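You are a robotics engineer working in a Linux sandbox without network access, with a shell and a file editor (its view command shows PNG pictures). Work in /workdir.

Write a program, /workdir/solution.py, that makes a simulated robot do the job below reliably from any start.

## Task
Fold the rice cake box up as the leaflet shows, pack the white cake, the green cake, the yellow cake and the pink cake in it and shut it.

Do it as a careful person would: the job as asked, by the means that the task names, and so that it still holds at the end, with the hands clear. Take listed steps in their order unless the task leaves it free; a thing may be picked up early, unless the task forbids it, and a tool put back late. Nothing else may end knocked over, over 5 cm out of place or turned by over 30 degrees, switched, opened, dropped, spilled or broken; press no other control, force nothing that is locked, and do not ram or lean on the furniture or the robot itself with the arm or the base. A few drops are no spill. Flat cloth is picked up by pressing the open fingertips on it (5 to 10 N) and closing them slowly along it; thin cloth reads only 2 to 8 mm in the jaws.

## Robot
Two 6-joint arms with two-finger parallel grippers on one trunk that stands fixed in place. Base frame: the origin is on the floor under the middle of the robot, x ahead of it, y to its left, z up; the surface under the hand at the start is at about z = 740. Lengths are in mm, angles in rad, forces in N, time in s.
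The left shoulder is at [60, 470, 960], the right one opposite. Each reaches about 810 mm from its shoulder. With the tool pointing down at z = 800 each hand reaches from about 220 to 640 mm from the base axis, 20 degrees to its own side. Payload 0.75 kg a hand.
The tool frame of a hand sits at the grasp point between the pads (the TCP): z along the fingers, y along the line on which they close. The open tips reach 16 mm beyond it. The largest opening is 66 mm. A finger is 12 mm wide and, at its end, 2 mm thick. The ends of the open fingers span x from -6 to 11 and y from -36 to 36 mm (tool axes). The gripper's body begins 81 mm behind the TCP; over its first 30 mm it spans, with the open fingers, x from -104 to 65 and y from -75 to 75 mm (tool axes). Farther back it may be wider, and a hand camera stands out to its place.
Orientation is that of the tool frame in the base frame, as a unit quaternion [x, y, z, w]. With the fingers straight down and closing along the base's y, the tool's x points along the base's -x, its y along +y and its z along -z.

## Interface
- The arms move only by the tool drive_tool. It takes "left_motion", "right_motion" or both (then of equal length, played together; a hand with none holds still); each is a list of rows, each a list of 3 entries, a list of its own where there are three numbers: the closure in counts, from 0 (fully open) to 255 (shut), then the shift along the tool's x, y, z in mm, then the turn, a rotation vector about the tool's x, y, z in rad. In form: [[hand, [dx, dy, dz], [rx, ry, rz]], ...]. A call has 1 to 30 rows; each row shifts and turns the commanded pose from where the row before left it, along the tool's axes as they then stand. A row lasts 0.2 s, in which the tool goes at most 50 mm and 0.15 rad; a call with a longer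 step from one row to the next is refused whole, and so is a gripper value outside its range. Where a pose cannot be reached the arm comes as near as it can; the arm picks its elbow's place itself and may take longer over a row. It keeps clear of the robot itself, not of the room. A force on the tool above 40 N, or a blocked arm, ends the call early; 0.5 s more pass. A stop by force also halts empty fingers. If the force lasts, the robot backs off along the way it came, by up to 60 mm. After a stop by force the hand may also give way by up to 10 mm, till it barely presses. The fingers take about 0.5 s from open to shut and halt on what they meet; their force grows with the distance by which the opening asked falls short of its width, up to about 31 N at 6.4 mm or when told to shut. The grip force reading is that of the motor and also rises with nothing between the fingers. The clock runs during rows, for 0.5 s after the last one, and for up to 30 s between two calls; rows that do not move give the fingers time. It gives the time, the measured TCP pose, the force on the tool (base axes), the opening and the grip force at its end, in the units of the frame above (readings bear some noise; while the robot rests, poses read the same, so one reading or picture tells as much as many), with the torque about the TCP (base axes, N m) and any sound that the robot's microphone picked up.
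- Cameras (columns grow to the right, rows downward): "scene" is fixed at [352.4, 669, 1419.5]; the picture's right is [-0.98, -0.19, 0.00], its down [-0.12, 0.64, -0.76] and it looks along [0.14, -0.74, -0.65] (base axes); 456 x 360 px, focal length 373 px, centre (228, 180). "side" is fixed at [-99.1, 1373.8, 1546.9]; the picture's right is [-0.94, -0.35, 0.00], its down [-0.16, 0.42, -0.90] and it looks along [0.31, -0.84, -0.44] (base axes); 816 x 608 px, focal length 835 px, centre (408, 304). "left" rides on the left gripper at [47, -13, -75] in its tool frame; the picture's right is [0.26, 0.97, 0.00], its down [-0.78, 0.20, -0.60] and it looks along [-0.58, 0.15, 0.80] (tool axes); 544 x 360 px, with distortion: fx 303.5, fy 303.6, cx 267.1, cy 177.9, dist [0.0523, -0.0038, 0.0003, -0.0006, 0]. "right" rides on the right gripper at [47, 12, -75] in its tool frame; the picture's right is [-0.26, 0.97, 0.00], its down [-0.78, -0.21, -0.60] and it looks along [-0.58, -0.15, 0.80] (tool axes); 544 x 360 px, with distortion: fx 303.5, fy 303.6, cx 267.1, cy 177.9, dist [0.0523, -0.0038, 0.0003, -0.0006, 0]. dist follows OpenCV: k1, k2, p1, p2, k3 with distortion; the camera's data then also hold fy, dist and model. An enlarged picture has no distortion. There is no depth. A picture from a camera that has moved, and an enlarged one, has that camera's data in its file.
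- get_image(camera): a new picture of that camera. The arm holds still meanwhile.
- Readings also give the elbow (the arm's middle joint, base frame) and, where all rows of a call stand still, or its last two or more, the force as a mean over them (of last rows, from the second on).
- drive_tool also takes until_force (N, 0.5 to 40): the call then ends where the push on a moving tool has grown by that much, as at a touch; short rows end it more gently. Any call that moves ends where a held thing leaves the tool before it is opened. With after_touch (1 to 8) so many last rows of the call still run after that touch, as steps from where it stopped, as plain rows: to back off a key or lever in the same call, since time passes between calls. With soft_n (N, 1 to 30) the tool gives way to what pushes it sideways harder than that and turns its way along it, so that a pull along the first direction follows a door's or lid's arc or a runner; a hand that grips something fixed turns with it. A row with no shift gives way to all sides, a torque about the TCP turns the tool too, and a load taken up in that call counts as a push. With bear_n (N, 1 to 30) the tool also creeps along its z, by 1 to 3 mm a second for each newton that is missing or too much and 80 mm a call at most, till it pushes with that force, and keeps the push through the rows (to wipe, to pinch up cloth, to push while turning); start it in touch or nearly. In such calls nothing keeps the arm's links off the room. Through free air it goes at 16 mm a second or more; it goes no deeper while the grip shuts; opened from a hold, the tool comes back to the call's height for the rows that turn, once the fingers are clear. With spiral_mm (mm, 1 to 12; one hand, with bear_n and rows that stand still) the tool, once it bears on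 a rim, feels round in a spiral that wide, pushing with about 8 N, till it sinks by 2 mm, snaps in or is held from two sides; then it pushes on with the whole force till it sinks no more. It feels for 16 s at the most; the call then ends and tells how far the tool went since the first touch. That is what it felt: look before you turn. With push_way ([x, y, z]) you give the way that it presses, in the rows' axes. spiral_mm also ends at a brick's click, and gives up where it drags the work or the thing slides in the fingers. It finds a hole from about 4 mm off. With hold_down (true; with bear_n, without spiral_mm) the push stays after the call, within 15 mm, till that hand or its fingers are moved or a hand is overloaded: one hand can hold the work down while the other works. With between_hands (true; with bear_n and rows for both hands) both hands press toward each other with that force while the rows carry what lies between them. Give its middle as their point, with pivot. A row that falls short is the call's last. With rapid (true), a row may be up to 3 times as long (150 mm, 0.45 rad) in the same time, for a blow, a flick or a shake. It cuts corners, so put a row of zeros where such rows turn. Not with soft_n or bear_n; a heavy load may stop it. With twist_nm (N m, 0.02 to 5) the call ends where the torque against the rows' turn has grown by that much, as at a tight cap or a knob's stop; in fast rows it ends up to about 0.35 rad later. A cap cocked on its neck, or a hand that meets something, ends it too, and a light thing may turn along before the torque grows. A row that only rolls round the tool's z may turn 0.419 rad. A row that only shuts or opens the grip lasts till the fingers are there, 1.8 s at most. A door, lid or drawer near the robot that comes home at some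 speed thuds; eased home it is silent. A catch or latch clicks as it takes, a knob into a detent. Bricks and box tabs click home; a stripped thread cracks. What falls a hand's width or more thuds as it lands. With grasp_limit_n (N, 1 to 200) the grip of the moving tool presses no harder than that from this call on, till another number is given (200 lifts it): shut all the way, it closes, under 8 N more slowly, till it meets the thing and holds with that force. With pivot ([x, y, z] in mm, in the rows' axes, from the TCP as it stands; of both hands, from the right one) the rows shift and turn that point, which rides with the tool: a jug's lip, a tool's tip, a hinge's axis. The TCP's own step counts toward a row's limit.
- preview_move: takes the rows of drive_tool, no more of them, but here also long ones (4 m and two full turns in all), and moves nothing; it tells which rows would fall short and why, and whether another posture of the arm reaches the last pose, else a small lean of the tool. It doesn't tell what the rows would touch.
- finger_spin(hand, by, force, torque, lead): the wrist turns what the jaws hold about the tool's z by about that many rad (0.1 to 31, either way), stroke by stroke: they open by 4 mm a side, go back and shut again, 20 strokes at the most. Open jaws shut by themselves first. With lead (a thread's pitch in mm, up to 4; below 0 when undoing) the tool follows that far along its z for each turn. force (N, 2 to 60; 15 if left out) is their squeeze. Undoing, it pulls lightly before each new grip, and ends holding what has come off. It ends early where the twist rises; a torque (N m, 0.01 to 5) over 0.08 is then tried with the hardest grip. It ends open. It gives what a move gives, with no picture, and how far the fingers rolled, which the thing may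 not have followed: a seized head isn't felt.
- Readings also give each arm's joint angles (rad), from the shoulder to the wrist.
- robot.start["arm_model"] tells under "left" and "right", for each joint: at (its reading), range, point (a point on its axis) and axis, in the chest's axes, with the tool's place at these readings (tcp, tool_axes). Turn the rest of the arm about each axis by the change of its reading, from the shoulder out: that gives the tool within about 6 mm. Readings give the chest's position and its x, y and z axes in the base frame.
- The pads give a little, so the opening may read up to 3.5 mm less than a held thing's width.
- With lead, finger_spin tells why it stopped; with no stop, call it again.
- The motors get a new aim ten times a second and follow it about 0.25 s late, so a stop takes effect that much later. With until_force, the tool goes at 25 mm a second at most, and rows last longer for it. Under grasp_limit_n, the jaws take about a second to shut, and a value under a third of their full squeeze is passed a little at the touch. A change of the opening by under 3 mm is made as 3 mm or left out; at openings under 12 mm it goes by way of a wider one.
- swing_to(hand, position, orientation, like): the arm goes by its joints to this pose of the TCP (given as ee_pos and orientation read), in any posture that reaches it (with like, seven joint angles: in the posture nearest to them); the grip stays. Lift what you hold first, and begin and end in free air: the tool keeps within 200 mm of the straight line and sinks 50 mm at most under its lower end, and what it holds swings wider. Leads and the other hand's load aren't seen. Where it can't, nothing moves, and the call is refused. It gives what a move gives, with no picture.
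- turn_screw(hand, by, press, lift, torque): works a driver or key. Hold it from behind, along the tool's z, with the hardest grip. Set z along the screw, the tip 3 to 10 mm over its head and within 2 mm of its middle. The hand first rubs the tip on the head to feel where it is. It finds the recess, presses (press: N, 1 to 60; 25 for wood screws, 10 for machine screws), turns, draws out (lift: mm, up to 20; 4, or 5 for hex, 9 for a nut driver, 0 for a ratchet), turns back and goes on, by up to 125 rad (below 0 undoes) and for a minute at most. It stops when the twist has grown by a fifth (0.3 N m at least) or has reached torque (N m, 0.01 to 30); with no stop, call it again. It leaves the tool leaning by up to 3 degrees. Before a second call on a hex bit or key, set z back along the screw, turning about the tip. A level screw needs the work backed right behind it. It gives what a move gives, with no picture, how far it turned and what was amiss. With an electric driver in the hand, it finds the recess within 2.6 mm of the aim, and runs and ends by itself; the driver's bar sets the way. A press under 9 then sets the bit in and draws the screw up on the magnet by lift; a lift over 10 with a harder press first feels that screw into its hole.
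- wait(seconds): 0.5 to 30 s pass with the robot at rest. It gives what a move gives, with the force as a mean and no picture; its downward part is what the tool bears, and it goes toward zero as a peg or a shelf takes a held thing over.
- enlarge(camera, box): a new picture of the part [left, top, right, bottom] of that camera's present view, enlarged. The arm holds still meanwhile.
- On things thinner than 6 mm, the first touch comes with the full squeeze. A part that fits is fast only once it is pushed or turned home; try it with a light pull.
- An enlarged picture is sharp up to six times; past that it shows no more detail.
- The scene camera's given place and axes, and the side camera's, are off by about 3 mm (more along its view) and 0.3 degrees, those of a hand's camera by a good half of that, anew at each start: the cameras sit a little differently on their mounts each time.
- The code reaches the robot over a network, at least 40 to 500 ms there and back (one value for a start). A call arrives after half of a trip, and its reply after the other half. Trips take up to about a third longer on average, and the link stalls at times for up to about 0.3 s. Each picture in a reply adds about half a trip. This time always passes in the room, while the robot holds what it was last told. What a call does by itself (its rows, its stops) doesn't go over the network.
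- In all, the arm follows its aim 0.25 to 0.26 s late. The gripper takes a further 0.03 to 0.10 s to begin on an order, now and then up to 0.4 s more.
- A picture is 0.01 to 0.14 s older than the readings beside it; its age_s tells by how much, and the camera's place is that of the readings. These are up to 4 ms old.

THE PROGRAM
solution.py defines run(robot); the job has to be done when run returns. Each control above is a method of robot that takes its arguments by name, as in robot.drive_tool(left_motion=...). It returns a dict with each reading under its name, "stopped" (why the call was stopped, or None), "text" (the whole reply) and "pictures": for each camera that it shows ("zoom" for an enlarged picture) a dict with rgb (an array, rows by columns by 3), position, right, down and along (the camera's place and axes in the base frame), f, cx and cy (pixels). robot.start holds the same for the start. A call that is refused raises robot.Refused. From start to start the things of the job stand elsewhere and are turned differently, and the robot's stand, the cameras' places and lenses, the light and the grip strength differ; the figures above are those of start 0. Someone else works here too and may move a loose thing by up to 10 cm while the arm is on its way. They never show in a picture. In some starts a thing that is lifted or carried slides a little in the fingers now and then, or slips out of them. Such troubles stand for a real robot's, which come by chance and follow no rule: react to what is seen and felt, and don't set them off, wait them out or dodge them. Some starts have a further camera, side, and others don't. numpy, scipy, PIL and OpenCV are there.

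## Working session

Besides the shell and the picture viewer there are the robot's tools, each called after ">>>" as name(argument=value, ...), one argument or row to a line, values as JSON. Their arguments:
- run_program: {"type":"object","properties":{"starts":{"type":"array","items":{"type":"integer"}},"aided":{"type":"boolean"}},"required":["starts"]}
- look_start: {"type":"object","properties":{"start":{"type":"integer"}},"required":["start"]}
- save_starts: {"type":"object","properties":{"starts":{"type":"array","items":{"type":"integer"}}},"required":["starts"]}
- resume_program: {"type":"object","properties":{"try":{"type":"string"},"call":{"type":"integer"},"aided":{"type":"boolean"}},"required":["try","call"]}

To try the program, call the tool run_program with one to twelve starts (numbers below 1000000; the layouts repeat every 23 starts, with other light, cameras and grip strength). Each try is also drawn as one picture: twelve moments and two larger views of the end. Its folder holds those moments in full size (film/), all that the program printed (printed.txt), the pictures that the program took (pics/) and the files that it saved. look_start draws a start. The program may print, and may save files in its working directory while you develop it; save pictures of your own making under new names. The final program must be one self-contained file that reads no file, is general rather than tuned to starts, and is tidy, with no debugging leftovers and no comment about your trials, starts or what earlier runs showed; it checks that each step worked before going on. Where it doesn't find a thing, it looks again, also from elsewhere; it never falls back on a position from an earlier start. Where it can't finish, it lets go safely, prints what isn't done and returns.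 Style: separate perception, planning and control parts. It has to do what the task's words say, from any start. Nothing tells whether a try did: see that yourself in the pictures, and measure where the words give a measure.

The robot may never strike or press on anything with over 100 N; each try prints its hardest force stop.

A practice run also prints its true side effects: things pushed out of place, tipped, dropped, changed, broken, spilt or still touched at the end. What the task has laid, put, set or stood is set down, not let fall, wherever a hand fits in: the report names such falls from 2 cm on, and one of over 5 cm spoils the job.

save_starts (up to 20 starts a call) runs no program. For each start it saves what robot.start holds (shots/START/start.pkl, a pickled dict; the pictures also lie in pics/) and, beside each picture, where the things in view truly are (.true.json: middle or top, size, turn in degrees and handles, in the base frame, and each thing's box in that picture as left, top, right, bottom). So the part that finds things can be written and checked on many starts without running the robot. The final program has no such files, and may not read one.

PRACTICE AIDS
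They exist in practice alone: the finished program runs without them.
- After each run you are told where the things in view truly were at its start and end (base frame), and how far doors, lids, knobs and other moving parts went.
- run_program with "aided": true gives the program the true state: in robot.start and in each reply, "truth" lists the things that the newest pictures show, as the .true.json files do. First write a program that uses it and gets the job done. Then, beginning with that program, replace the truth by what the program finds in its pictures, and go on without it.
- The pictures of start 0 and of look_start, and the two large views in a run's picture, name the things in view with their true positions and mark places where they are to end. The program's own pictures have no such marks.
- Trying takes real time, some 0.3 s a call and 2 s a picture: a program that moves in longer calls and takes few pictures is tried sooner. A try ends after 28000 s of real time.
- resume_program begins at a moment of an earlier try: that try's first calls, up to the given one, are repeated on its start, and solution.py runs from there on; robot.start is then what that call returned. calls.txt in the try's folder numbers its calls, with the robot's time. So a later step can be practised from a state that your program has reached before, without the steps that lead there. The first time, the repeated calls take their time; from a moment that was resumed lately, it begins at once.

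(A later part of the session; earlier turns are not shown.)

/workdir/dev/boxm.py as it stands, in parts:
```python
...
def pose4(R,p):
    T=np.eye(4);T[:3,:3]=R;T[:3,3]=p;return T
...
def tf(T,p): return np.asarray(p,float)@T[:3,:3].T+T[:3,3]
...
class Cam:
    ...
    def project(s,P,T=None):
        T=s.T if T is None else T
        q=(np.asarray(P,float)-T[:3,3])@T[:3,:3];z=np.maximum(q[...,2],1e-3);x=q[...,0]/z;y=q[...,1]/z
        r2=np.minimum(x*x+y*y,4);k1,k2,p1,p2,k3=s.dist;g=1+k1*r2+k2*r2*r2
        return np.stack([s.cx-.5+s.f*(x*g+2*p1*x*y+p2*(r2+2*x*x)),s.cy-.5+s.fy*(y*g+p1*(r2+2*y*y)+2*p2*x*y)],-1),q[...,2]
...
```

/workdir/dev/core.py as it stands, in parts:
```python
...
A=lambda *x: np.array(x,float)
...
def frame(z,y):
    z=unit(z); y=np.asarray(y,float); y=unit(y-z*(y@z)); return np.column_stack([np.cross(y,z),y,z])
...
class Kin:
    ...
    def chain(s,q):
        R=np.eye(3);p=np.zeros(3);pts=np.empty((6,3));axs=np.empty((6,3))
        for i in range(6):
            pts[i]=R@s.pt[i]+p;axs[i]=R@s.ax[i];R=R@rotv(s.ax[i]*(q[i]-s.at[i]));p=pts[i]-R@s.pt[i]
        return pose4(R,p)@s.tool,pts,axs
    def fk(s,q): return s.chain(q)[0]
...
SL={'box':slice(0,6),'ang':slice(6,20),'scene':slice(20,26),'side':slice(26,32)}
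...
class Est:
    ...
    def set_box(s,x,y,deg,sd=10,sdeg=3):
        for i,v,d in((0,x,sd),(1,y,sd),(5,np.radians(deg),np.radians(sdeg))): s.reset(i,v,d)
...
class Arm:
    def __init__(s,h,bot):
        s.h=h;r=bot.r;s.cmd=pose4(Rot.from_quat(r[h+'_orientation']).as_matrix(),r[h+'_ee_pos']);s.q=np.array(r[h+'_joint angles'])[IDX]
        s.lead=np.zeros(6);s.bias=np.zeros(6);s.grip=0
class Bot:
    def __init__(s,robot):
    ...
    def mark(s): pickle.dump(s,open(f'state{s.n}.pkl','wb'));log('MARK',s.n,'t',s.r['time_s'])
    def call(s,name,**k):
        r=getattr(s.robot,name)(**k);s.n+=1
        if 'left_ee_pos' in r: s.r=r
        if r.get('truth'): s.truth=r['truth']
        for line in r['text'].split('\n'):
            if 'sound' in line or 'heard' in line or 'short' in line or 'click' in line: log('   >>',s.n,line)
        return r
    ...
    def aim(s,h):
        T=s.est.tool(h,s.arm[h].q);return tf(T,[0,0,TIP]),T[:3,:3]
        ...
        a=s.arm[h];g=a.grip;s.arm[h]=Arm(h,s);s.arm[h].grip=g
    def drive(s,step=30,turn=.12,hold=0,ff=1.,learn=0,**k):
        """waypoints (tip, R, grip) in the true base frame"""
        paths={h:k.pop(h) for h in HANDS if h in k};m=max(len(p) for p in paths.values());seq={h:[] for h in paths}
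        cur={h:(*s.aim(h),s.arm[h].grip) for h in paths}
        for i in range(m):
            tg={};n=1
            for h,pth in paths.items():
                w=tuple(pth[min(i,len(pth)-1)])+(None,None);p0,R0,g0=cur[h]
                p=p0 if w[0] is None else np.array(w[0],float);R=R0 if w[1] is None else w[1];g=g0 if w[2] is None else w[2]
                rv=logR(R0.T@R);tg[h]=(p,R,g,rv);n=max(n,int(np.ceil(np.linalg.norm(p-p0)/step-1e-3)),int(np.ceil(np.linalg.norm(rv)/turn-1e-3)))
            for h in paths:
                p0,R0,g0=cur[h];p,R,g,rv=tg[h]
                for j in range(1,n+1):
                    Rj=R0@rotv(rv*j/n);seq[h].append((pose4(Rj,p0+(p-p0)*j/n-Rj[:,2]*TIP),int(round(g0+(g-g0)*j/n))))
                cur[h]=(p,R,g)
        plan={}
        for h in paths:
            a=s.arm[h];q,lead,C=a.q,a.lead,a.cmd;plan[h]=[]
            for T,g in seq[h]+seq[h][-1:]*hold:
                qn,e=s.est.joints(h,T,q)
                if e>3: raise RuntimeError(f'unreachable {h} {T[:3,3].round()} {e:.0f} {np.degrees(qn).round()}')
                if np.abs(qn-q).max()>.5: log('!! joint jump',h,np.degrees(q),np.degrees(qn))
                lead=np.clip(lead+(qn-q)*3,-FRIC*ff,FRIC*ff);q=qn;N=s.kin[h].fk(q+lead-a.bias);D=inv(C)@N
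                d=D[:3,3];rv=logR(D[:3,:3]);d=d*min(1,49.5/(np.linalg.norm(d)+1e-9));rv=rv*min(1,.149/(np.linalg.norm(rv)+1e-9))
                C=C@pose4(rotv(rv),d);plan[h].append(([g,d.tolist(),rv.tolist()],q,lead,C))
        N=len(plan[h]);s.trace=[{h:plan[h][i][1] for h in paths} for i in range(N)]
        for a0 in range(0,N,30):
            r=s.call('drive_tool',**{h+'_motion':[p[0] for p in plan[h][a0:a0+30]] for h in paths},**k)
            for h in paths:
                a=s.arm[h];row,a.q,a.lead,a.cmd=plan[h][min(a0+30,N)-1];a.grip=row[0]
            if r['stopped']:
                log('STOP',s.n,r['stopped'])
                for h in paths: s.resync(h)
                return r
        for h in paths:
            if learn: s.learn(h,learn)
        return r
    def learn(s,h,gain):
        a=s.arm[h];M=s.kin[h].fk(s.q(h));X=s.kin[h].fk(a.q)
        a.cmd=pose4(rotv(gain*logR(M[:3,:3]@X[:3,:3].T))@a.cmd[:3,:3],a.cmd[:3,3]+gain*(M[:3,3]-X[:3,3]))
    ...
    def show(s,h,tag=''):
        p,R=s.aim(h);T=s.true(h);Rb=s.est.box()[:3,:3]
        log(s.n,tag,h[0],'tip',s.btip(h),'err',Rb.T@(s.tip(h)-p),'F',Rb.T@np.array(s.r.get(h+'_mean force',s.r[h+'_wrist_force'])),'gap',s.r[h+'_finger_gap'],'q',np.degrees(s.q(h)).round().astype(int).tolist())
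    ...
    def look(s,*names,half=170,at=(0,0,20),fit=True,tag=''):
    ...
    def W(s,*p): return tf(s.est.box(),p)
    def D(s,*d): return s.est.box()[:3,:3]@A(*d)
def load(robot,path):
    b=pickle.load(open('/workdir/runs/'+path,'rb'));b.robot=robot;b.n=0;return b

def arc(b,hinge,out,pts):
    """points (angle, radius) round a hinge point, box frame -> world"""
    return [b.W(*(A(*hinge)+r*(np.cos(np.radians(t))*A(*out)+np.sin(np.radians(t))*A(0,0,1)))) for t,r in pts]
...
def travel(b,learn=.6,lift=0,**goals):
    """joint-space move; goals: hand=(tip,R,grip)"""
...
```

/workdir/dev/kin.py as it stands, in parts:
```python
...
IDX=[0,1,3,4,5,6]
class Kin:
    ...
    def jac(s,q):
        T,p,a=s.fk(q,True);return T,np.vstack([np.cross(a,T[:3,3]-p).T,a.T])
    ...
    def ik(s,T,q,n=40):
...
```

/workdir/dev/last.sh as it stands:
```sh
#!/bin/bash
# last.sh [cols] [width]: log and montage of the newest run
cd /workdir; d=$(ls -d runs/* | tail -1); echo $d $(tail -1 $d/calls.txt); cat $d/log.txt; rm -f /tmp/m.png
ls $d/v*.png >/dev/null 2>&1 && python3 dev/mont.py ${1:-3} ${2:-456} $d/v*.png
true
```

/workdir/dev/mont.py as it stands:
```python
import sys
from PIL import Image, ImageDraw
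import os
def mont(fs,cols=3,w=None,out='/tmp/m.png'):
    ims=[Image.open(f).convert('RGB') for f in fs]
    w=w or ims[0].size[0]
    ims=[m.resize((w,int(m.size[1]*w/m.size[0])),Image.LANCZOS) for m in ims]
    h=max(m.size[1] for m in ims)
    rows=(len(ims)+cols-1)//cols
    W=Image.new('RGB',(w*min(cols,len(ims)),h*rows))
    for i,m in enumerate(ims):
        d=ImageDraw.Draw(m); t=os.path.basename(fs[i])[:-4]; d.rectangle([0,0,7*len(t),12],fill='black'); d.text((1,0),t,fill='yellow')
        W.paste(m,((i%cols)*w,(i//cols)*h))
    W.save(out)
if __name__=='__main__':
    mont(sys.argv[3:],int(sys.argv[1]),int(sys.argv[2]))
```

>>> resume_program(
  try="009_start14",
  call=23,
  aided=true,
)

```text
start 14: the program ran to its end; ended at 51 s after 12 calls; force stops 0; side effects: cake box is still touched; picture: runs/012_start14/film.png
truly, at the start (base frame, mm): rice cake box middle [295.0, 65.0, 741.0], turned -58.0 degrees; white cake middle [402.0, -223.0, 767.0], turned -157.0 degrees; rice cake box inside top [297.0, 66.0, 743.0], turned -58.0 degrees; green cake middle [315.0, -263.0, 767.0], turned -149.0 degrees; yellow cake middle [442.0, -310.0, 767.0], turned -161.0 degrees; pink cake middle [355.0, -351.0, 767.0], turned -153.0 degrees; rice cake box right side middle [354.0, -30.0, 741.0], turned to 0.0 degrees (shut 90.0, open 0.0); rice cake box right front ear middle [262.0, -86.0, 741.0], turned to -0.0 degrees (shut 90.0, open 0.0); rice cake box front wall middle [205.0, 9.0, 741.0], turned to -0.0 degrees (shut 90.0, open 0.0); rice cake box wall top middle [181.0, -6.0, 741.0], turned to -0.0 degrees (shut 90.0, open 0.0); cake board middle [379.0, -287.0, 746.0], turned -155.0 degrees; rice cake box inner wall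 middle [158.0, -20.0, 741.0], turned to -0.0 degrees (shut 90.0, open 0.0); rice cake box right back ear middle [444.0, 26.0, 741.0], turned to 0.0 degrees (shut 90.0, open 0.0); rice cake box back wall middle [386.0, 121.0, 741.0], turned to -0.0 degrees (shut 90.0, open 0.0); rice cake box left side middle [237.0, 160.0, 741.0], turned to 0.0 degrees (shut 90.0, open 0.0); rice cake box left back ear middle [327.0, 215.0, 741.0], turned to 0.0 degrees (shut 90.0, open 0.0)
truly, at the end (base frame, mm): rice cake box middle [298.0, 60.0, 741.0], turned -58.0 degrees; white cake middle [402.0, -223.0, 767.0], turned -157.0 degrees; rice cake box inside top [300.0, 61.0, 743.0], turned -58.0 degrees; green cake middle [315.0, -263.0, 767.0], turned -149.0 degrees; yellow cake middle [442.0, -310.0, 767.0], turned -161.0 degrees; pink cake middle [355.0, -351.0, 767.0], turned -153.0 degrees; rice cake box right side middle [357.0, -35.0, 741.0], turned to 0.0 degrees (shut 90.0, open 0.0); rice cake box back wall middle [388.0, 116.0, 741.0], turned to 0.1 degrees (shut 90.0, open 0.0); rice cake box right back ear middle [447.0, 21.0, 742.0], turned to 0.1 degrees (shut 90.0, open 0.0); rice cake box left side middle [240.0, 154.0, 742.0], turned to 0.2 degrees (shut 90.0, open 0.0); rice cake box left back ear middle [329.0, 210.0, 742.0], turned to 0.1 degrees (shut 90.0, open 0.0); rice cake box front wall middle [208.0, 4.0, 742.0], turned to 0.1 degrees (shut 90.0, open 0.0); rice cake box right front ear middle [266.0, -91.0, 742.0], turned to -0.0 degrees (shut 90.0, open 0.0); rice cake box wall top middle [184.0, -11.0, 742.0], turned to -0.0 degrees (shut 90.0, open 0.0); rice cake box inner wall middle [161.0, -26.0, 742.0], turned to -0.0 degrees (shut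 90.0, open 0.0); rice cake box lid middle [474.0, 169.0, 742.0], turned to -0.1 degrees (shut 90.0, open 0.0)
truly, parts that move: rice cake box right side turns from 90 (shut) to 0 (open) degrees: 0 at the start, 0 to 0 on the way, 0 at the end; rice cake box right front ear turns from 90 (shut) to 0 (open) degrees: -0 at the start, -0 to -0 on the way, -0 at the end; rice cake box front wall turns from 90 (shut) to 0 (open) degrees: -0 at the start, -0 to 0.1 on the way, 0.1 at the end; rice cake box wall top turns from 90 (shut) to 0 (open) degrees: -0 at the start, -0 to -0 on the way, -0 at the end; rice cake box inner wall turns from 90 (shut) to 0 (open) degrees: -0 at the start, -0 to -0 on the way, -0 at the end; rice cake box right back ear turns from 90 (shut) to 0 (open) degrees: 0 at the start, 0 to 0.1 on the way, 0.1 at the end; rice cake box back wall turns from 90 (shut) to 0 (open) degrees: -0 at the start, -0 to 0.1 on the way, 0.1 at the end; rice cake box left side turns from 90 (shut) to 0 (open) degrees: 0 at the start, 0 to 0.2 on the way, 0.2 at the end
```

```bash
cd /workdir; dev/last.sh 2 600
```

```text
runs/012_start14 35 51.1 s enlarge
1  r tip [18.6, -158.9, 67.2] err [-1.4, 1.1, -2.8] F [-0.6, -0.1, 1.7] gap 0.0 q [36, 43, 79, 46, 62, -13]
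1  l tip [20.8, 8.7, 146.6] err [0.8, -1.3, -3.4] F [-1.4, 5.9, -0.2] gap 0.0 q [55, 14, 104, 5, 47, -4]
2  r tip [21.2, -148.0, 17.4] err [1.2, 2.0, 2.4] F [-8.4, -0.6, 3.1] gap 0.0 q [37, 49, 78, 49, 57, -18]
2  l tip [19.6, 11.7, 12.7] err [-0.4, 1.7, -2.3] F [0.6, 1.2, 1.8] gap 0.0 q [55, 30, 110, 5, 25, -6]
3 8 r tip [21.0, -148.0, 8.5] err [1.0, 2.0, 0.5] F [-8.6, -1.7, 3.1] gap 0.0 q [37, 50, 78, 49, 57, -18]
3 8 l tip [20.0, 9.5, 7.9] err [0.0, -0.5, -0.1] F [0.2, -0.4, 2.4] gap 0.0 q [55, 31, 110, 5, 23, -5]
4 4 r tip [21.2, -148.0, 4.1] err [1.2, 2.0, 0.1] F [-8.4, -1.1, 3.1] gap 0.0 q [37, 50, 78, 49, 57, -18]
4 4 l tip [20.1, 9.6, 4.3] err [0.1, -0.5, 0.3] F [0.5, 0.9, 3.6] gap 0.0 q [55, 31, 110, 5, 23, -5]
5 0 r tip [20.7, -148.1, 0.0] err [0.7, 1.9, 0.0] F [-7.6, -1.3, 2.7] gap 0.0 q [37, 51, 78, 49, 56, -18]
5 0 l tip [20.1, 8.9, 4.5] err [0.1, -1.1, 4.5] F [0.2, 6.7, 11.5] gap 0.0 q [55, 31, 110, 5, 23, -5]
6 -4 r tip [21.8, -148.2, 0.4] err [1.8, 1.8, 1.4] F [-6.1, -0.6, 3.2] gap 0.0 q [37, 51, 77, 49, 56, -18]
6 -4 l tip [20.0, 7.7, 4.0] err [-0.0, -2.3, 8.0] F [-0.3, 11.9, 20.0] gap 0.0 q [55, 31, 110, 5, 23, -5]
7 -8 r tip [21.9, -147.9, 0.6] err [1.9, 2.1, 1.6] F [-6.0, -0.6, 2.7] gap 0.0 q [37, 51, 77, 49, 56, -18]
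7 -8 l tip [19.9, 4.6, 4.2] err [-0.1, -5.4, 12.2] F [-0.5, 13.1, 22.9] gap 0.0 q [55, 32, 109, 6, 22, -5]
MARK 7 t 45.6
8 140 r tip [22.1, -142.6, -0.0] err [2.1, -2.7, -0.0] F [-5.3, -1.3, 1.7] gap 0.0 q [38, 51, 77, 49, 56, -17]
9 136 r tip [23.4, -142.0, -0.4] err [3.4, -6.1, -0.4] F [-8.9, -2.3, 3.0] gap 0.0 q [38, 51, 77, 49, 55, -17]
10 132 r tip [24.4, -142.1, -0.8] err [4.5, -10.1, -0.8] F [-8.5, -4.2, 4.2] gap 0.0 q [38, 51, 77, 49, 55, -17]
MARK 10 t 49.1
11  r tip [18.4, -127.0, 21.5] err [-1.6, -0.7, -3.0] F [7.3, 1.8, -4.5] gap 0.0 q [40, 48, 78, 48, 57, -14]
12  TRUE [298.0, 60.0, 741.0] 32.0 0 
MARK 12 t 51.0
```

View /tmp/m.png

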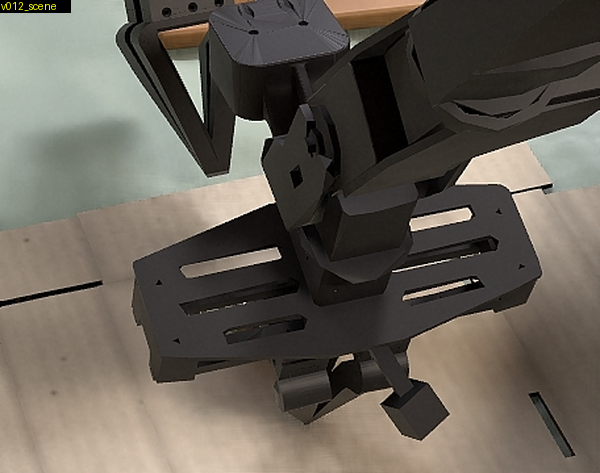

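```bash
cd /workdir; cat > /tmp/kp.py <<'E'
import sys,pickle; sys.path.insert(0,'/workdir/dev')
from kin import *
np.set_printoptions(precision=2,suppress=True,linewidth=200)
run='runs/008_start14';rec=pickle.load(open(run+'/rec.pkl','rb'));M=pickle.load(open(run+'/model.pkl','rb'))
for h in('left','right'):
    K=Kin(M[h]);E=[];T=[]
    for r in rec:
        q=np.array(r['r'][h+'_joint angles'])[IDX];qc,e=K.ik(pose4(r['cmd'][h][1],r['cmd'][h][0]),q);_,J=K.jac(q);J[:3]/=1000
        E.append(q-qc);T.append(J.T@np.r_[r['r'][h+'_wrist_force'],r['r'][h+'_ft_torque']])
    E=np.diff(E,axis=0);T=np.diff(T,axis=0)
    print(h,'kp',(E*T).sum(0)/(E*E).sum(0),'inv',(T*T).sum(0)/(E*T).sum(0),'tau sd',T.std(0)/1.41)
E
python3 /tmp/kp.py
```

```text
left kp [  38.76   -9.35  201.57  -11.62 -103.08    5.64] inv [  90.38 -505.19  227.6   -68.48 -667.38    8.34] tau sd [0.32 0.63 2.   0.13 1.13 0.05]
right kp [  23.26  -30.89  200.95   -5.18 -190.84    6.92] inv [ 112.21 -137.93  224.67 -193.68 -509.43   10.52] tau sd [0.27 0.69 2.36 0.14 1.44 0.06]
```

```bash
cd /workdir
python3 - <<'E'
s=open('/workdir/dev/core.py').read()
s=s.replace("s.lead=np.zeros(6);s.bias=np.zeros(6);s.grip=0\n","s.lead=np.zeros(6);s.bias=np.zeros(6);s.grip=0;s.force=np.zeros(3)\n")
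s=s.replace("cur={h:(*s.aim(h),s.arm[h].grip) for h in paths}","cur={h:(*s.aim(h),s.arm[h].grip,getattr(s.arm[h],'force',np.zeros(3))) for h in paths}")
s=s.replace("w=tuple(pth[min(i,len(pth)-1)])+(None,None);p0,R0,g0=cur[h]","w=tuple(pth[min(i,len(pth)-1)])+(None,None,None);p0,R0,g0,f0=cur[h];f=f0 if w[3] is None else np.zeros(3)+w[3]")
s=s.replace("tg[h]=(p,R,g,rv);n=max(n,","tg[h]=(p,R,g,rv,f);n=max(n,int(np.ceil(np.linalg.norm(f-f0)/fstep-1e-3)),")
s=s.replace("p0,R0,g0=cur[h];p,R,g,rv=tg[h]","p0,R0,g0,f0=cur[h];p,R,g,rv,f=tg[h]")
s=s.replace("int(round(g0+(g-g0)*j/n))))\n                cur[h]=(p,R,g)","int(round(g0+(g-g0)*j/n)),f0+(f-f0)*j/n))\n                cur[h]=(p,R,g,f)")
s=s.replace("for T,g in seq[h]+","for T,g,f in seq[h]+")
s=s.replace("q=qn;N=s.kin[h].fk(q+lead-a.bias);","q=qn;N=s.kin[h].fk(q+lead-a.bias+s.yielding(h,q).T@f/KP);")
s=s.replace("q,lead,C))","q,lead,C,f))").replace("row,a.q,a.lead,a.cmd=","row,a.q,a.lead,a.cmd,a.force=")
s=s.replace("learn=0,**k):","learn=0,fstep=2.5,**k):")
s=s.replace("FRIC=A(","KP=A(43,265,227,10,37,10)*1000\nFRIC=A(")
s=s.replace("    def learn(s","    def yielding(s,h,q):\n        T,p,a=s.kin[h].chain(q+s.est.x[SL[h+'off']]);return np.cross(a,tf(T,[0,0,TIP])-p).T\n    def learn(s")
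s+='''
def tip_for(b,p,R,grip,side):
    """centre of the tips when the inner edge of finger `side` (+1/-1 along tool y) is at p"""
    return p-R[:,1]*side*33*(1-grip/255)
def polar(b,t,out,rad=0,tan=0):
    t=np.radians(t);o=A(*out);z=A(0,0,1);return b.D(*(rad*(np.cos(t)*o+np.sin(t)*z)+tan*(np.cos(t)*z-np.sin(t)*o)))
'''
open('/workdir/dev/core.py','w').write(s)
E
cat > solution.py <<'E'
import sys; sys.path.insert(0,'/workdir/dev')
from core import *
def run(robot):
    b=load(robot,'009_start14/state23.pkl');e=b.est
    b.learn('left',1);b.learn('right',1)
    RL=frame(b.D(0,-.3,-.95),b.D(1,0,0))
    RR=frame(b.D(0,.3,-.95),b.D(0,1,0))
    off=RR[:,1]*33
    travel(b,left=(b.W(20,50,150),RL,255),right=(b.W(20,-160,70)+off,RR,0))
    b.drive(left=[(b.W(20,50,15),)],right=[(b.W(20,-145,15)+off,)],step=15,learn=.5)
    b.drive(left=[(b.W(20,50,3),),(None,None,None,A(0,0,-12))],right=[(b.W(20,-145,.5)+off,)],step=6,hold=2);b.show('right');b.show('left')
    b.mark()
    H=(20,-86.5,1.5);O=(0,-1,0)
    for f in(0,2,4,6):
        b.drive(right=[(b.W(20,-135.8,.5)+off,None,None,polar(b,0,O,-f))],step=4,fstep=1,hold=1);b.show('right',f)
    b.mark()
    for T in((4,8),(12,16,20),(25,30)):
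        b.drive(right=[(arc(b,H,O,[(t,49.3)])[0]+off,None,None,polar(b,t,O,-6,1)) for t in T],step=3);b.show('right');b.look('right',fit=False)
    b.mark()
E
python3 dev/dry.py
```

```text
 dry ok
```

>>> resume_program(
  try="009_start14",
  call=23,
  aided=true,
)

```text
start 14: the program ran to its end; ended at 52 s after 13 calls; force stops 0; side effects: cake box is still touched; picture: runs/013_start14/film.png
truly, at the start (base frame, mm): rice cake box middle [295.0, 65.0, 741.0], turned -58.0 degrees; white cake middle [402.0, -223.0, 767.0], turned -157.0 degrees; rice cake box inside top [297.0, 66.0, 743.0], turned -58.0 degrees; green cake middle [315.0, -263.0, 767.0], turned -149.0 degrees; yellow cake middle [442.0, -310.0, 767.0], turned -161.0 degrees; pink cake middle [355.0, -351.0, 767.0], turned -153.0 degrees; rice cake box right side middle [354.0, -30.0, 741.0], turned to 0.0 degrees (shut 90.0, open 0.0); rice cake box right front ear middle [262.0, -86.0, 741.0], turned to -0.0 degrees (shut 90.0, open 0.0); rice cake box front wall middle [205.0, 9.0, 741.0], turned to -0.0 degrees (shut 90.0, open 0.0); rice cake box wall top middle [181.0, -6.0, 741.0], turned to -0.0 degrees (shut 90.0, open 0.0); cake board middle [379.0, -287.0, 746.0], turned -155.0 degrees; rice cake box inner wall middle [158.0, -20.0, 741.0], turned to -0.0 degrees (shut 90.0, open 0.0); rice cake box right back ear middle [444.0, 26.0, 741.0], turned to 0.0 degrees (shut 90.0, open 0.0); rice cake box back wall middle [386.0, 121.0, 741.0], turned to -0.0 degrees (shut 90.0, open 0.0); rice cake box left side middle [237.0, 160.0, 741.0], turned to 0.0 degrees (shut 90.0, open 0.0); rice cake box left back ear middle [327.0, 215.0, 741.0],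 turned to 0.0 degrees (shut 90.0, open 0.0)
truly, at the end (base frame, mm): rice cake box middle [293.0, 68.0, 741.0], turned -59.0 degrees; white cake middle [402.0, -223.0, 767.0], turned -157.0 degrees; rice cake box inside top [294.0, 69.0, 743.0], turned -59.0 degrees; green cake middle [315.0, -263.0, 767.0], turned -149.0 degrees; yellow cake middle [442.0, -310.0, 767.0], turned -161.0 degrees; pink cake middle [355.0, -351.0, 767.0], turned -153.0 degrees; rice cake box left side middle [235.0, 163.0, 741.0], turned to 0.1 degrees (shut 90.0, open 0.0); rice cake box right side middle [351.0, -27.0, 742.0], turned to 0.0 degrees (shut 90.0, open 0.0); rice cake box back wall middle [383.0, 124.0, 742.0], turned to 0.1 degrees (shut 90.0, open 0.0); rice cake box left back ear middle [325.0, 218.0, 742.0], turned to 0.1 degrees (shut 90.0, open 0.0); rice cake box right back ear middle [441.0, 29.0, 742.0], turned to 0.1 degrees (shut 90.0, open 0.0); rice cake box right front ear middle [259.0, -83.0, 742.0], turned to -0.0 degrees (shut 90.0, open 0.0); rice cake box front wall middle [202.0, 13.0, 742.0], turned to 0.0 degrees (shut 90.0, open 0.0); rice cake box wall top middle [178.0, -2.0, 742.0], turned to -0.0 degrees (shut 90.0, open 0.0); rice cake box inner wall middle [155.0, -16.0, 742.0], turned to -0.0 degrees (shut 90.0, open 0.0); rice cake box lid middle [469.0, 176.0, 742.0], turned to -0.1 degrees (shut 90.0, open 0.0)
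truly, parts that move: rice cake box right side turns from 90 (shut) to 0 (open) degrees: 0 at the start, 0 to 13.2 on the way, 0 at the end; rice cake box right front ear turns from 90 (shut) to 0 (open) degrees: -0 at the start, -0 to -0 on the way, -0 at the end; rice cake box front wall turns from 90 (shut) to 0 (open) degrees: -0 at the start, -0 to -0 on the way, 0 at the end; rice cake box wall top turns from 90 (shut) to 0 (open) degrees: -0 at the start, -0 to -0 on the way, -0 at the end; rice cake box inner wall turns from 90 (shut) to 0 (open) degrees: -0 at the start, -0 to -0 on the way, -0 at the end; rice cake box right back ear turns from 90 (shut) to 0 (open) degrees: 0 at the start, 0 to 0.1 on the way, 0.1 at the end; rice cake box back wall turns from 90 (shut) to 0 (open) degrees: -0 at the start, -0 to 0.1 on the way, 0.1 at the end; rice cake box left side turns from 90 (shut) to 0 (open) degrees: 0 at the start, 0 to 0.1 on the way, 0.1 at the end
```

```bash
cd /workdir; dev/last.sh 3 456
```

```text
runs/013_start14 36 51.6 s get_image
3  r tip [22.3, -111.3, 12.2] err [2.3, 2.2, 1.7] F [-3.2, -1.6, 2.6] gap 66.0 q [48, 49, 71, 24, 55, 10]
3  l tip [21.1, 49.8, 4.4] err [1.1, -0.2, 1.4] F [0.4, -2.0, 14.1] gap 0.0 q [55, 27, 120, 5, 18, -6]
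MARK 3 t 41.2
4 0 r tip [19.5, -104.3, 9.6] err [-0.5, 0.1, -0.8] F [-10.0, -3.0, 2.5] gap 66.0 q [49, 49, 71, 23, 55, 11]
5 2 r tip [20.9, -103.5, 10.6] err [0.9, 0.9, 0.2] F [-6.5, -7.6, 2.4] gap 66.0 q [49, 49, 70, 24, 55, 11]
6 4 r tip [20.9, -102.1, 11.3] err [0.9, 2.2, 0.8] F [-7.7, -12.5, 3.5] gap 66.0 q [49, 49, 70, 25, 55, 11]
7 6 r tip [21.0, -101.0, 11.5] err [1.0, 3.3, 1.1] F [-6.3, -15.9, 1.7] gap 66.0 q [49, 50, 70, 26, 55, 11]
MARK 7 t 46.3
8  r tip [20.2, -100.2, 13.9] err [0.2, 3.7, -4.4] F [4.6, -13.1, -5.2] gap 66.0 q [49, 49, 70, 26, 56, 11]
9  TRUE [293.0, 67.0, 741.0] 32.0 0 sideR=3
10  r tip [20.8, -99.2, 23.0] err [0.8, 2.2, -5.3] F [4.7, -12.2, -6.3] gap 66.0 q [49, 48, 70, 26, 56, 12]
11  TRUE [293.0, 68.0, 741.0] 32.0 0 sideR=13
12  r tip [-0.8, -52.5, 34.4] err [-20.8, 45.2, -1.6] F [-0.7, -1.6, -4.2] gap 66.0 q [54, 47, 70, 27, 58, 13]
13  TRUE [293.0, 68.0, 741.0] 31.0 0 
MARK 13 t 51.4
```

View /tmp/m.png

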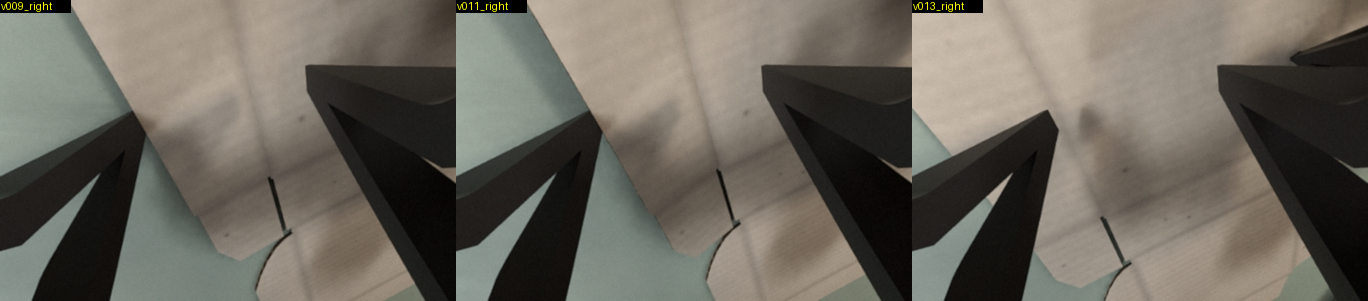

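```bash
cd /workdir; cat > solution.py <<'E'
import sys; sys.path.insert(0,'/workdir/dev')
from core import *
def run(robot):
    b=load(robot,'013_start14/state3.pkl');e=b.est
    RR=frame(b.D(0,.14,-.99),b.D(0,1,0))
    off=RR[:,1]*33
    H=(20,-84.5,1.5);O=(0,-1,0)
    b.drive(left=[(None,None,None,A(0,0,-16))],right=[(b.W(20,-142,2)+off,RR),(b.W(20,-140,0)+off,RR,None,A(0,0,-2)),(b.W(20,-134,0)+off,None,None,polar(b,0,O,-1,-2)),(None,None,None,polar(b,0,O,-8,-1))],step=4,fstep=2,hold=1);b.show('right')
    b.mark()
    b.drive(right=[(arc(b,H,O,[(t,49.3)])[0]+off,None,None,polar(b,t-5,O,-8,1.5)) for t in (8,16,24,32)],step=7);b.show('right');b.look('right',fit=False)
    b.drive(right=[(arc(b,H,O,[(t,49.3)])[0]+off,None,None,polar(b,t-5,O,-6,1.5)) for t in (40,48)],step=7);b.show('right');b.look('right',fit=False)
    b.drive(right=[(None,None,None,0)],fstep=3);b.show('right');b.look('right',fit=False)
    b.drive(right=[(b.W(20,-150,35)+off,)]);b.show('right');b.look('right',fit=False)
    b.mark()
E
python3 dev/dry.py
```

```text
 dry ok
```

>>> resume_program(
  try="013_start14",
  call=26,
  aided=true,
)

```text
start 14: the program ran to its end; ended at 50 s after 9 calls; force stops 0; side effects: cake box is still touched; picture: runs/014_start14/film.png
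truly, at the start (base frame, mm): rice cake box middle [295.0, 65.0, 741.0], turned -58.0 degrees; white cake middle [402.0, -223.0, 767.0], turned -157.0 degrees; rice cake box inside top [297.0, 66.0, 743.0], turned -58.0 degrees; green cake middle [315.0, -263.0, 767.0], turned -149.0 degrees; yellow cake middle [442.0, -310.0, 767.0], turned -161.0 degrees; pink cake middle [355.0, -351.0, 767.0], turned -153.0 degrees; rice cake box right side middle [354.0, -30.0, 741.0], turned to 0.0 degrees (shut 90.0, open 0.0); rice cake box right front ear middle [262.0, -86.0, 741.0], turned to -0.0 degrees (shut 90.0, open 0.0); rice cake box front wall middle [205.0, 9.0, 741.0], turned to -0.0 degrees (shut 90.0, open 0.0); rice cake box wall top middle [181.0, -6.0, 741.0], turned to -0.0 degrees (shut 90.0, open 0.0); cake board middle [379.0, -287.0, 746.0], turned -155.0 degrees; rice cake box inner wall middle [158.0, -20.0, 741.0], turned to -0.0 degrees (shut 90.0, open 0.0); rice cake box right back ear middle [444.0, 26.0, 741.0], turned to 0.0 degrees (shut 90.0, open 0.0); rice cake box back wall middle [386.0, 121.0, 741.0], turned to -0.0 degrees (shut 90.0, open 0.0); rice cake box left side middle [237.0, 160.0, 741.0], turned to 0.0 degrees (shut 90.0, open 0.0); rice cake box left back ear middle [327.0, 215.0, 741.0], turned to 0.0 degrees (shut 90.0, open 0.0)
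truly, at the end (base frame, mm): rice cake box middle [292.0, 68.0, 741.0], turned -59.0 degrees; white cake middle [402.0, -223.0, 767.0], turned -157.0 degrees; rice cake box inside top [294.0, 69.0, 743.0], turned -59.0 degrees; green cake middle [315.0, -263.0, 767.0], turned -149.0 degrees; yellow cake middle [442.0, -310.0, 767.0], turned -161.0 degrees; pink cake middle [355.0, -351.0, 767.0], turned -153.0 degrees; rice cake box right side middle [349.0, -25.0, 751.0], turned to 23.3 degrees (shut 90.0, open 0.0); rice cake box left side middle [235.0, 163.0, 742.0], turned to 0.1 degrees (shut 90.0, open 0.0); rice cake box right back ear middle [439.0, 30.0, 751.0], turned to 0.0 degrees (shut 90.0, open 0.0); rice cake box back wall middle [383.0, 123.0, 741.0], turned to 0.1 degrees (shut 90.0, open 0.0); rice cake box left back ear middle [325.0, 218.0, 742.0], turned to 0.1 degrees (shut 90.0, open 0.0); rice cake box right front ear middle [257.0, -81.0, 751.0], turned to -0.0 degrees (shut 90.0, open 0.0); rice cake box front wall middle [202.0, 13.0, 742.0], turned to 0.0 degrees (shut 90.0, open 0.0); rice cake box wall top middle [178.0, -1.0, 742.0], turned to -0.0 degrees (shut 90.0, open 0.0); rice cake box inner wall middle [154.0, -16.0, 742.0], turned to -0.0 degrees (shut 90.0, open 0.0); rice cake box lid middle [469.0, 176.0, 742.0], turned to -0.1 degrees (shut 90.0, open 0.0)
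truly, parts that move: rice cake box right side turns from 90 (shut) to 0 (open) degrees: 0 at the start, 0 to 49.7 on the way, 23.3 at the end; rice cake box right front ear turns from 90 (shut) to 0 (open) degrees: -0 at the start, -0 to -0 on the way, -0 at the end; rice cake box front wall turns from 90 (shut) to 0 (open) degrees: -0 at the start, -0 to -0 on the way, 0 at the end; rice cake box wall top turns from 90 (shut) to 0 (open) degrees: -0 at the start, -0 to -0 on the way, -0 at the end; rice cake box inner wall turns from 90 (shut) to 0 (open) degrees: -0 at the start, -0 to -0 on the way, -0 at the end; rice cake box right back ear turns from 90 (shut) to 0 (open) degrees: 0 at the start, 0 to 0 on the way, 0 at the end; rice cake box back wall turns from 90 (shut) to 0 (open) degrees: -0 at the start, -0 to 0.1 on the way, 0.1 at the end; rice cake box left side turns from 90 (shut) to 0 (open) degrees: 0 at the start, 0 to 0.1 on the way, 0.1 at the end
```

```bash
cd /workdir; dev/last.sh 4 400
```

```text
runs/014_start14 35 49.7 s get_image
1  r tip [21.4, -99.5, 6.4] err [1.4, 1.8, 1.8] F [1.3, -19.3, 6.5] gap 66.0 q [52, 52, 65, 15, 59, 22]
MARK 1 t 43.8
2  r tip [20.5, -94.7, 27.2] err [0.5, -1.0, -5.0] F [0.2, -18.1, -1.7] gap 66.0 q [52, 50, 65, 16, 62, 23]
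3  TRUE [292.0, 68.0, 741.0] 31.0 0 sideR=26
4  r tip [19.2, -83.4, 42.2] err [-0.8, 1.4, -0.5] F [-2.2, -13.5, 2.2] gap 66.0 q [54, 49, 63, 14, 65, 24]
5  TRUE [292.0, 68.0, 741.0] 31.0 0 sideR=50
6  r tip [18.5, -78.5, 45.3] err [-1.5, 6.3, 2.5] F [0.3, -0.4, -1.4] gap 66.0 q [55, 49, 62, 11, 65, 25]
7  TRUE [292.0, 68.0, 741.0] 31.0 0 sideR=23
8  r tip [18.7, -117.4, 34.6] err [-1.3, -0.1, -5.0] F [10.6, 4.0, -1.9] gap 66.0 q [51, 47, 68, 12, 61, 20]
9  TRUE [292.0, 68.0, 741.0] 31.0 0 sideR=23
MARK 9 t 49.6
```

View /tmp/m.png

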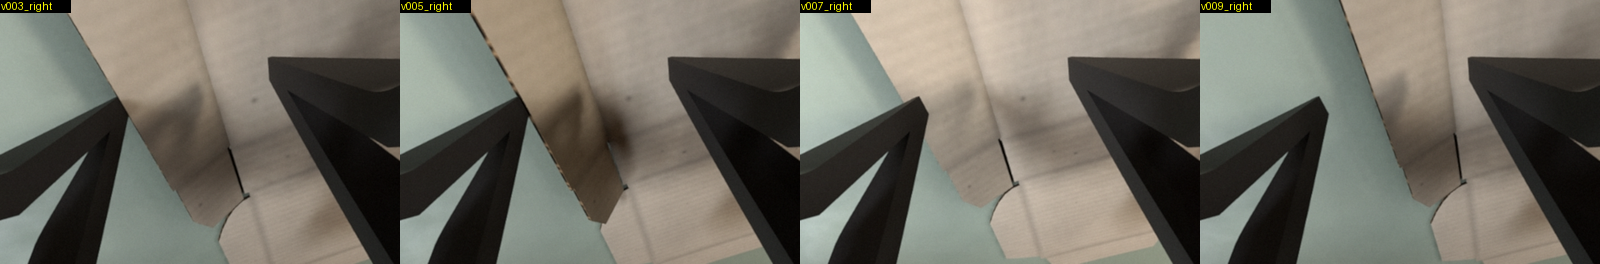

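```bash
cd /workdir
cat > solution.py <<'E'
import sys; sys.path.insert(0,'/workdir/dev')
from core import *
def run(robot):
    b=load(robot,'014_start14/state9.pkl');e=b.est
    e.set_box(292.3,68,31.2,1,.3)
    RR=frame(b.D(0,.7,-.7),b.D(0,1,0))
    H=(20,-86.5,1.5);O=(0,-1,0)
    b.drive(right=[(b.W(20,-160,30),RR,255),(b.W(20,-150,8),),(b.W(20,-128,8),)],step=15);b.show('right')
    a0=20
    for a in (70,90,110,130):
        b.drive(right=[(p,) for p in arc(b,H,O,[(t,40) for t in np.linspace(a0,a,6)])],step=8,hold=2);b.show('right',a);b.look('scene',at=(0,-80,20),half=130,fit=False)
        a0=a-50
        b.drive(right=[(p,) for p in arc(b,H,O,[(t,40) for t in np.linspace(a,a0,4)])],step=12);b.show('right');b.look('scene',at=(0,-80,20),half=130,fit=False)
        b.mark()
    b.call('wait',seconds=20);b.look('scene',at=(0,-80,20),half=130,fit=False)
    b.mark()
E
python3 dev/dry.py
```

```text
 dry ok
```

>>> resume_program(
  try="014_start14",
  call=35,
  aided=true,
)

```text
start 14: the program ran to its end; ended at 93 s after 19 calls; force stops 0; side effects: cake box is still touched; cake box right side is still touched; picture: runs/015_start14/film.png
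truly, at the start (base frame, mm): rice cake box middle [295.0, 65.0, 741.0], turned -58.0 degrees; white cake middle [402.0, -223.0, 767.0], turned -157.0 degrees; rice cake box inside top [297.0, 66.0, 743.0], turned -58.0 degrees; green cake middle [315.0, -263.0, 767.0], turned -149.0 degrees; yellow cake middle [442.0, -310.0, 767.0], turned -161.0 degrees; pink cake middle [355.0, -351.0, 767.0], turned -153.0 degrees; rice cake box right side middle [354.0, -30.0, 741.0], turned to 0.0 degrees (shut 90.0, open 0.0); rice cake box right front ear middle [262.0, -86.0, 741.0], turned to -0.0 degrees (shut 90.0, open 0.0); rice cake box front wall middle [205.0, 9.0, 741.0], turned to -0.0 degrees (shut 90.0, open 0.0); rice cake box wall top middle [181.0, -6.0, 741.0], turned to -0.0 degrees (shut 90.0, open 0.0); cake board middle [379.0, -287.0, 746.0], turned -155.0 degrees; rice cake box inner wall middle [158.0, -20.0, 741.0], turned to -0.0 degrees (shut 90.0, open 0.0); rice cake box right back ear middle [444.0, 26.0, 741.0], turned to 0.0 degrees (shut 90.0, open 0.0); rice cake box back wall middle [386.0, 121.0, 741.0], turned to -0.0 degrees (shut 90.0, open 0.0); rice cake box left side middle [237.0, 160.0, 741.0], turned to 0.0 degrees (shut 90.0, open 0.0); rice cake box left back ear middle [327.0, 215.0, 741.0], turned to 0.0 degrees (shut 90.0, open 0.0)
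truly, at the end (base frame, mm): rice cake box middle [292.0, 68.0, 741.0], turned -59.0 degrees; white cake middle [402.0, -223.0, 767.0], turned -157.0 degrees; rice cake box inside top [294.0, 69.0, 743.0], turned -59.0 degrees; green cake middle [315.0, -263.0, 767.0], turned -149.0 degrees; yellow cake middle [442.0, -310.0, 767.0], turned -161.0 degrees; pink cake middle [355.0, -351.0, 767.0], turned -153.0 degrees; rice cake box right side middle [340.0, -10.0, 766.0], turned to 79.5 degrees (shut 90.0, open 0.0); rice cake box left side middle [235.0, 163.0, 742.0], turned to 0.2 degrees (shut 90.0, open 0.0); rice cake box right back ear middle [430.0, 45.0, 766.0], turned to 0.0 degrees (shut 90.0, open 0.0); rice cake box back wall middle [383.0, 123.0, 741.0], turned to 0.1 degrees (shut 90.0, open 0.0); rice cake box left back ear middle [325.0, 218.0, 742.0], turned to 0.2 degrees (shut 90.0, open 0.0); rice cake box right front ear middle [248.0, -66.0, 766.0], turned to -0.0 degrees (shut 90.0, open 0.0); rice cake box front wall middle [202.0, 13.0, 742.0], turned to 0.0 degrees (shut 90.0, open 0.0); rice cake box wall top middle [178.0, -2.0, 742.0], turned to -0.0 degrees (shut 90.0, open 0.0); rice cake box inner wall middle [154.0, -16.0, 742.0], turned to -0.0 degrees (shut 90.0, open 0.0); rice cake box lid middle [470.0, 176.0, 742.0], turned to -0.1 degrees (shut 90.0, open 0.0)
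truly, parts that move: rice cake box right side turns from 90 (shut) to 0 (open) degrees: 0 at the start, 0 to 115.9 on the way, 79.5 at the end; rice cake box right front ear turns from 90 (shut) to 0 (open) degrees: -0 at the start, -0 to -0 on the way, -0 at the end; rice cake box front wall turns from 90 (shut) to 0 (open) degrees: -0 at the start, -0 to -0 on the way, 0 at the end; rice cake box wall top turns from 90 (shut) to 0 (open) degrees: -0 at the start, -0 to -0 on the way, -0 at the end; rice cake box inner wall turns from 90 (shut) to 0 (open) degrees: -0 at the start, -0 to -0 on the way, -0 at the end; rice cake box right back ear turns from 90 (shut) to 0 (open) degrees: 0 at the start, 0 to 0 on the way, 0 at the end; rice cake box back wall turns from 90 (shut) to 0 (open) degrees: -0 at the start, -0 to 0.2 on the way, 0.1 at the end; rice cake box left side turns from 90 (shut) to 0 (open) degrees: 0 at the start, 0 to 0.2 on the way, 0.2 at the end
```

```bash
cd /workdir; dev/last.sh 5 320
```

```text
runs/015_start14 54 92.9 s enlarge
1  r tip [20.6, -130.4, 7.9] err [0.6, -2.4, -0.1] F [-10.3, -3.0, 3.9] gap 0.0 q [37, 52, 79, 59, 58, -24]
2 70 r tip [20.5, -112.3, 31.3] err [0.5, -12.1, -7.8] F [-3.1, -4.4, -4.8] gap 0.0 q [39, 49, 79, 58, 58, -19]
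3  TRUE [292.0, 68.0, 741.0] 31.0 0 sideR=58
4  r tip [21.3, -127.0, 16.7] err [1.3, -3.0, 1.5] F [-0.1, -1.7, 3.0] gap 0.0 q [38, 50, 79, 59, 58, -23]
5  TRUE [292.0, 68.0, 741.0] 31.0 0 sideR=33
MARK 5 t 56.6
6 90 r tip [22.4, -98.4, 36.1] err [2.4, -11.9, -5.4] F [-6.8, -5.9, -0.2] gap 0.0 q [41, 49, 78, 58, 57, -17]
7  TRUE [292.0, 68.0, 741.0] 31.0 0 sideR=77
8  r tip [18.7, -119.6, 25.5] err [-1.3, -2.5, -1.7] F [0.1, -0.6, 2.8] gap 0.0 q [38, 50, 79, 59, 58, -22]
9  TRUE [292.0, 68.0, 741.0] 31.0 0 sideR=47
MARK 9 t 61.8
10 110 r tip [26.9, -86.9, 38.0] err [7.0, -14.1, -1.1] F [-9.6, -6.3, 3.0] gap 0.0 q [42, 49, 76, 58, 56, -16]
11  TRUE [292.0, 68.0, 741.0] 31.0 0 sideR=96
12  r tip [18.1, -109.1, 32.0] err [-1.9, -2.6, -4.1] F [7.2, 0.3, -2.2] gap 0.0 q [40, 49, 79, 58, 58, -20]
13  TRUE [292.0, 68.0, 741.0] 31.0 0 sideR=61
MARK 13 t 66.8
14 130 r tip [27.7, -74.5, 33.7] err [7.7, -13.7, 1.6] F [-8.2, -6.1, 4.2] gap 0.0 q [43, 50, 76, 59, 55, -16]
15  TRUE [292.0, 68.0, 741.0] 31.0 0 sideR=116
16  r tip [19.0, -97.1, 36.4] err [-1.0, -3.7, -4.5] F [9.4, 1.6, -5.2] gap 0.0 q [41, 49, 78, 58, 58, -18]
17  TRUE [292.0, 68.0, 741.0] 31.0 0 sideR=80
MARK 17 t 72.0
19  TRUE [292.0, 68.0, 741.0] 31.0 0 sideR=80
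MARK 19 t 92.8
```

```bash
cd /workdir
cat > /tmp/top.py <<'E'
import sys,pickle,numpy as np,cv2
sys.path.insert(0,'dev')
from boxm import *
S=.33
X,Y=np.meshgrid(np.arange(880,50,-1/S),np.arange(720,-220,-1/S),indexing='ij')
def top(pic,z=740):
    cam=Cam(pic)
    px,d=cam.project(np.dstack([X,Y,X*0+z]));px[d<1]=-10
    return cv2.remap(pic['rgb'],px[...,0].astype('f4'),px[...,1].astype('f4'),cv2.INTER_LINEAR)
ims=[]
for s in range(23):
    V=[top(pickle.load(open(f'shots/{k}/start.pkl','rb'))['pictures'][c]) for k in(s,s+23) if k<40 for c in('scene','side')]
    V=np.array(V);f=V.astype(float)+10;g=np.log(f[...,1]/f[...,0])*(f.mean(-1)>70)+(f.mean(-1)>70)*.5
    im=np.take_along_axis(V,g.argmax(0)[None,...,None],0)[0].copy()
    for x in range(100,880,100):
        cv2.putText(im,str(x//100),(0,int((880-x)*S)+4),0,.35,(255,255,0))
        for y in range(-200,720,100): cv2.circle(im,(int((720-y)*S),int((880-x)*S)),1,(255,0,0),-1)
    for y in range(-100,720,100): cv2.putText(im,str(y//100),(int((720-y)*S)-3,im.shape[0]-3),0,.35,(255,255,0))
    cv2.putText(im,str(s),(5,18),0,.6,(255,0,255),2);ims.append(im)
ims.append(ims[0]*0)
cv2.imwrite('/tmp/m.png',np.vstack([np.hstack(ims[i:i+6]) for i in range(0,24,6)])[...,::-1])
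E
python3 /tmp/top.py
```

```text
(no output)
```

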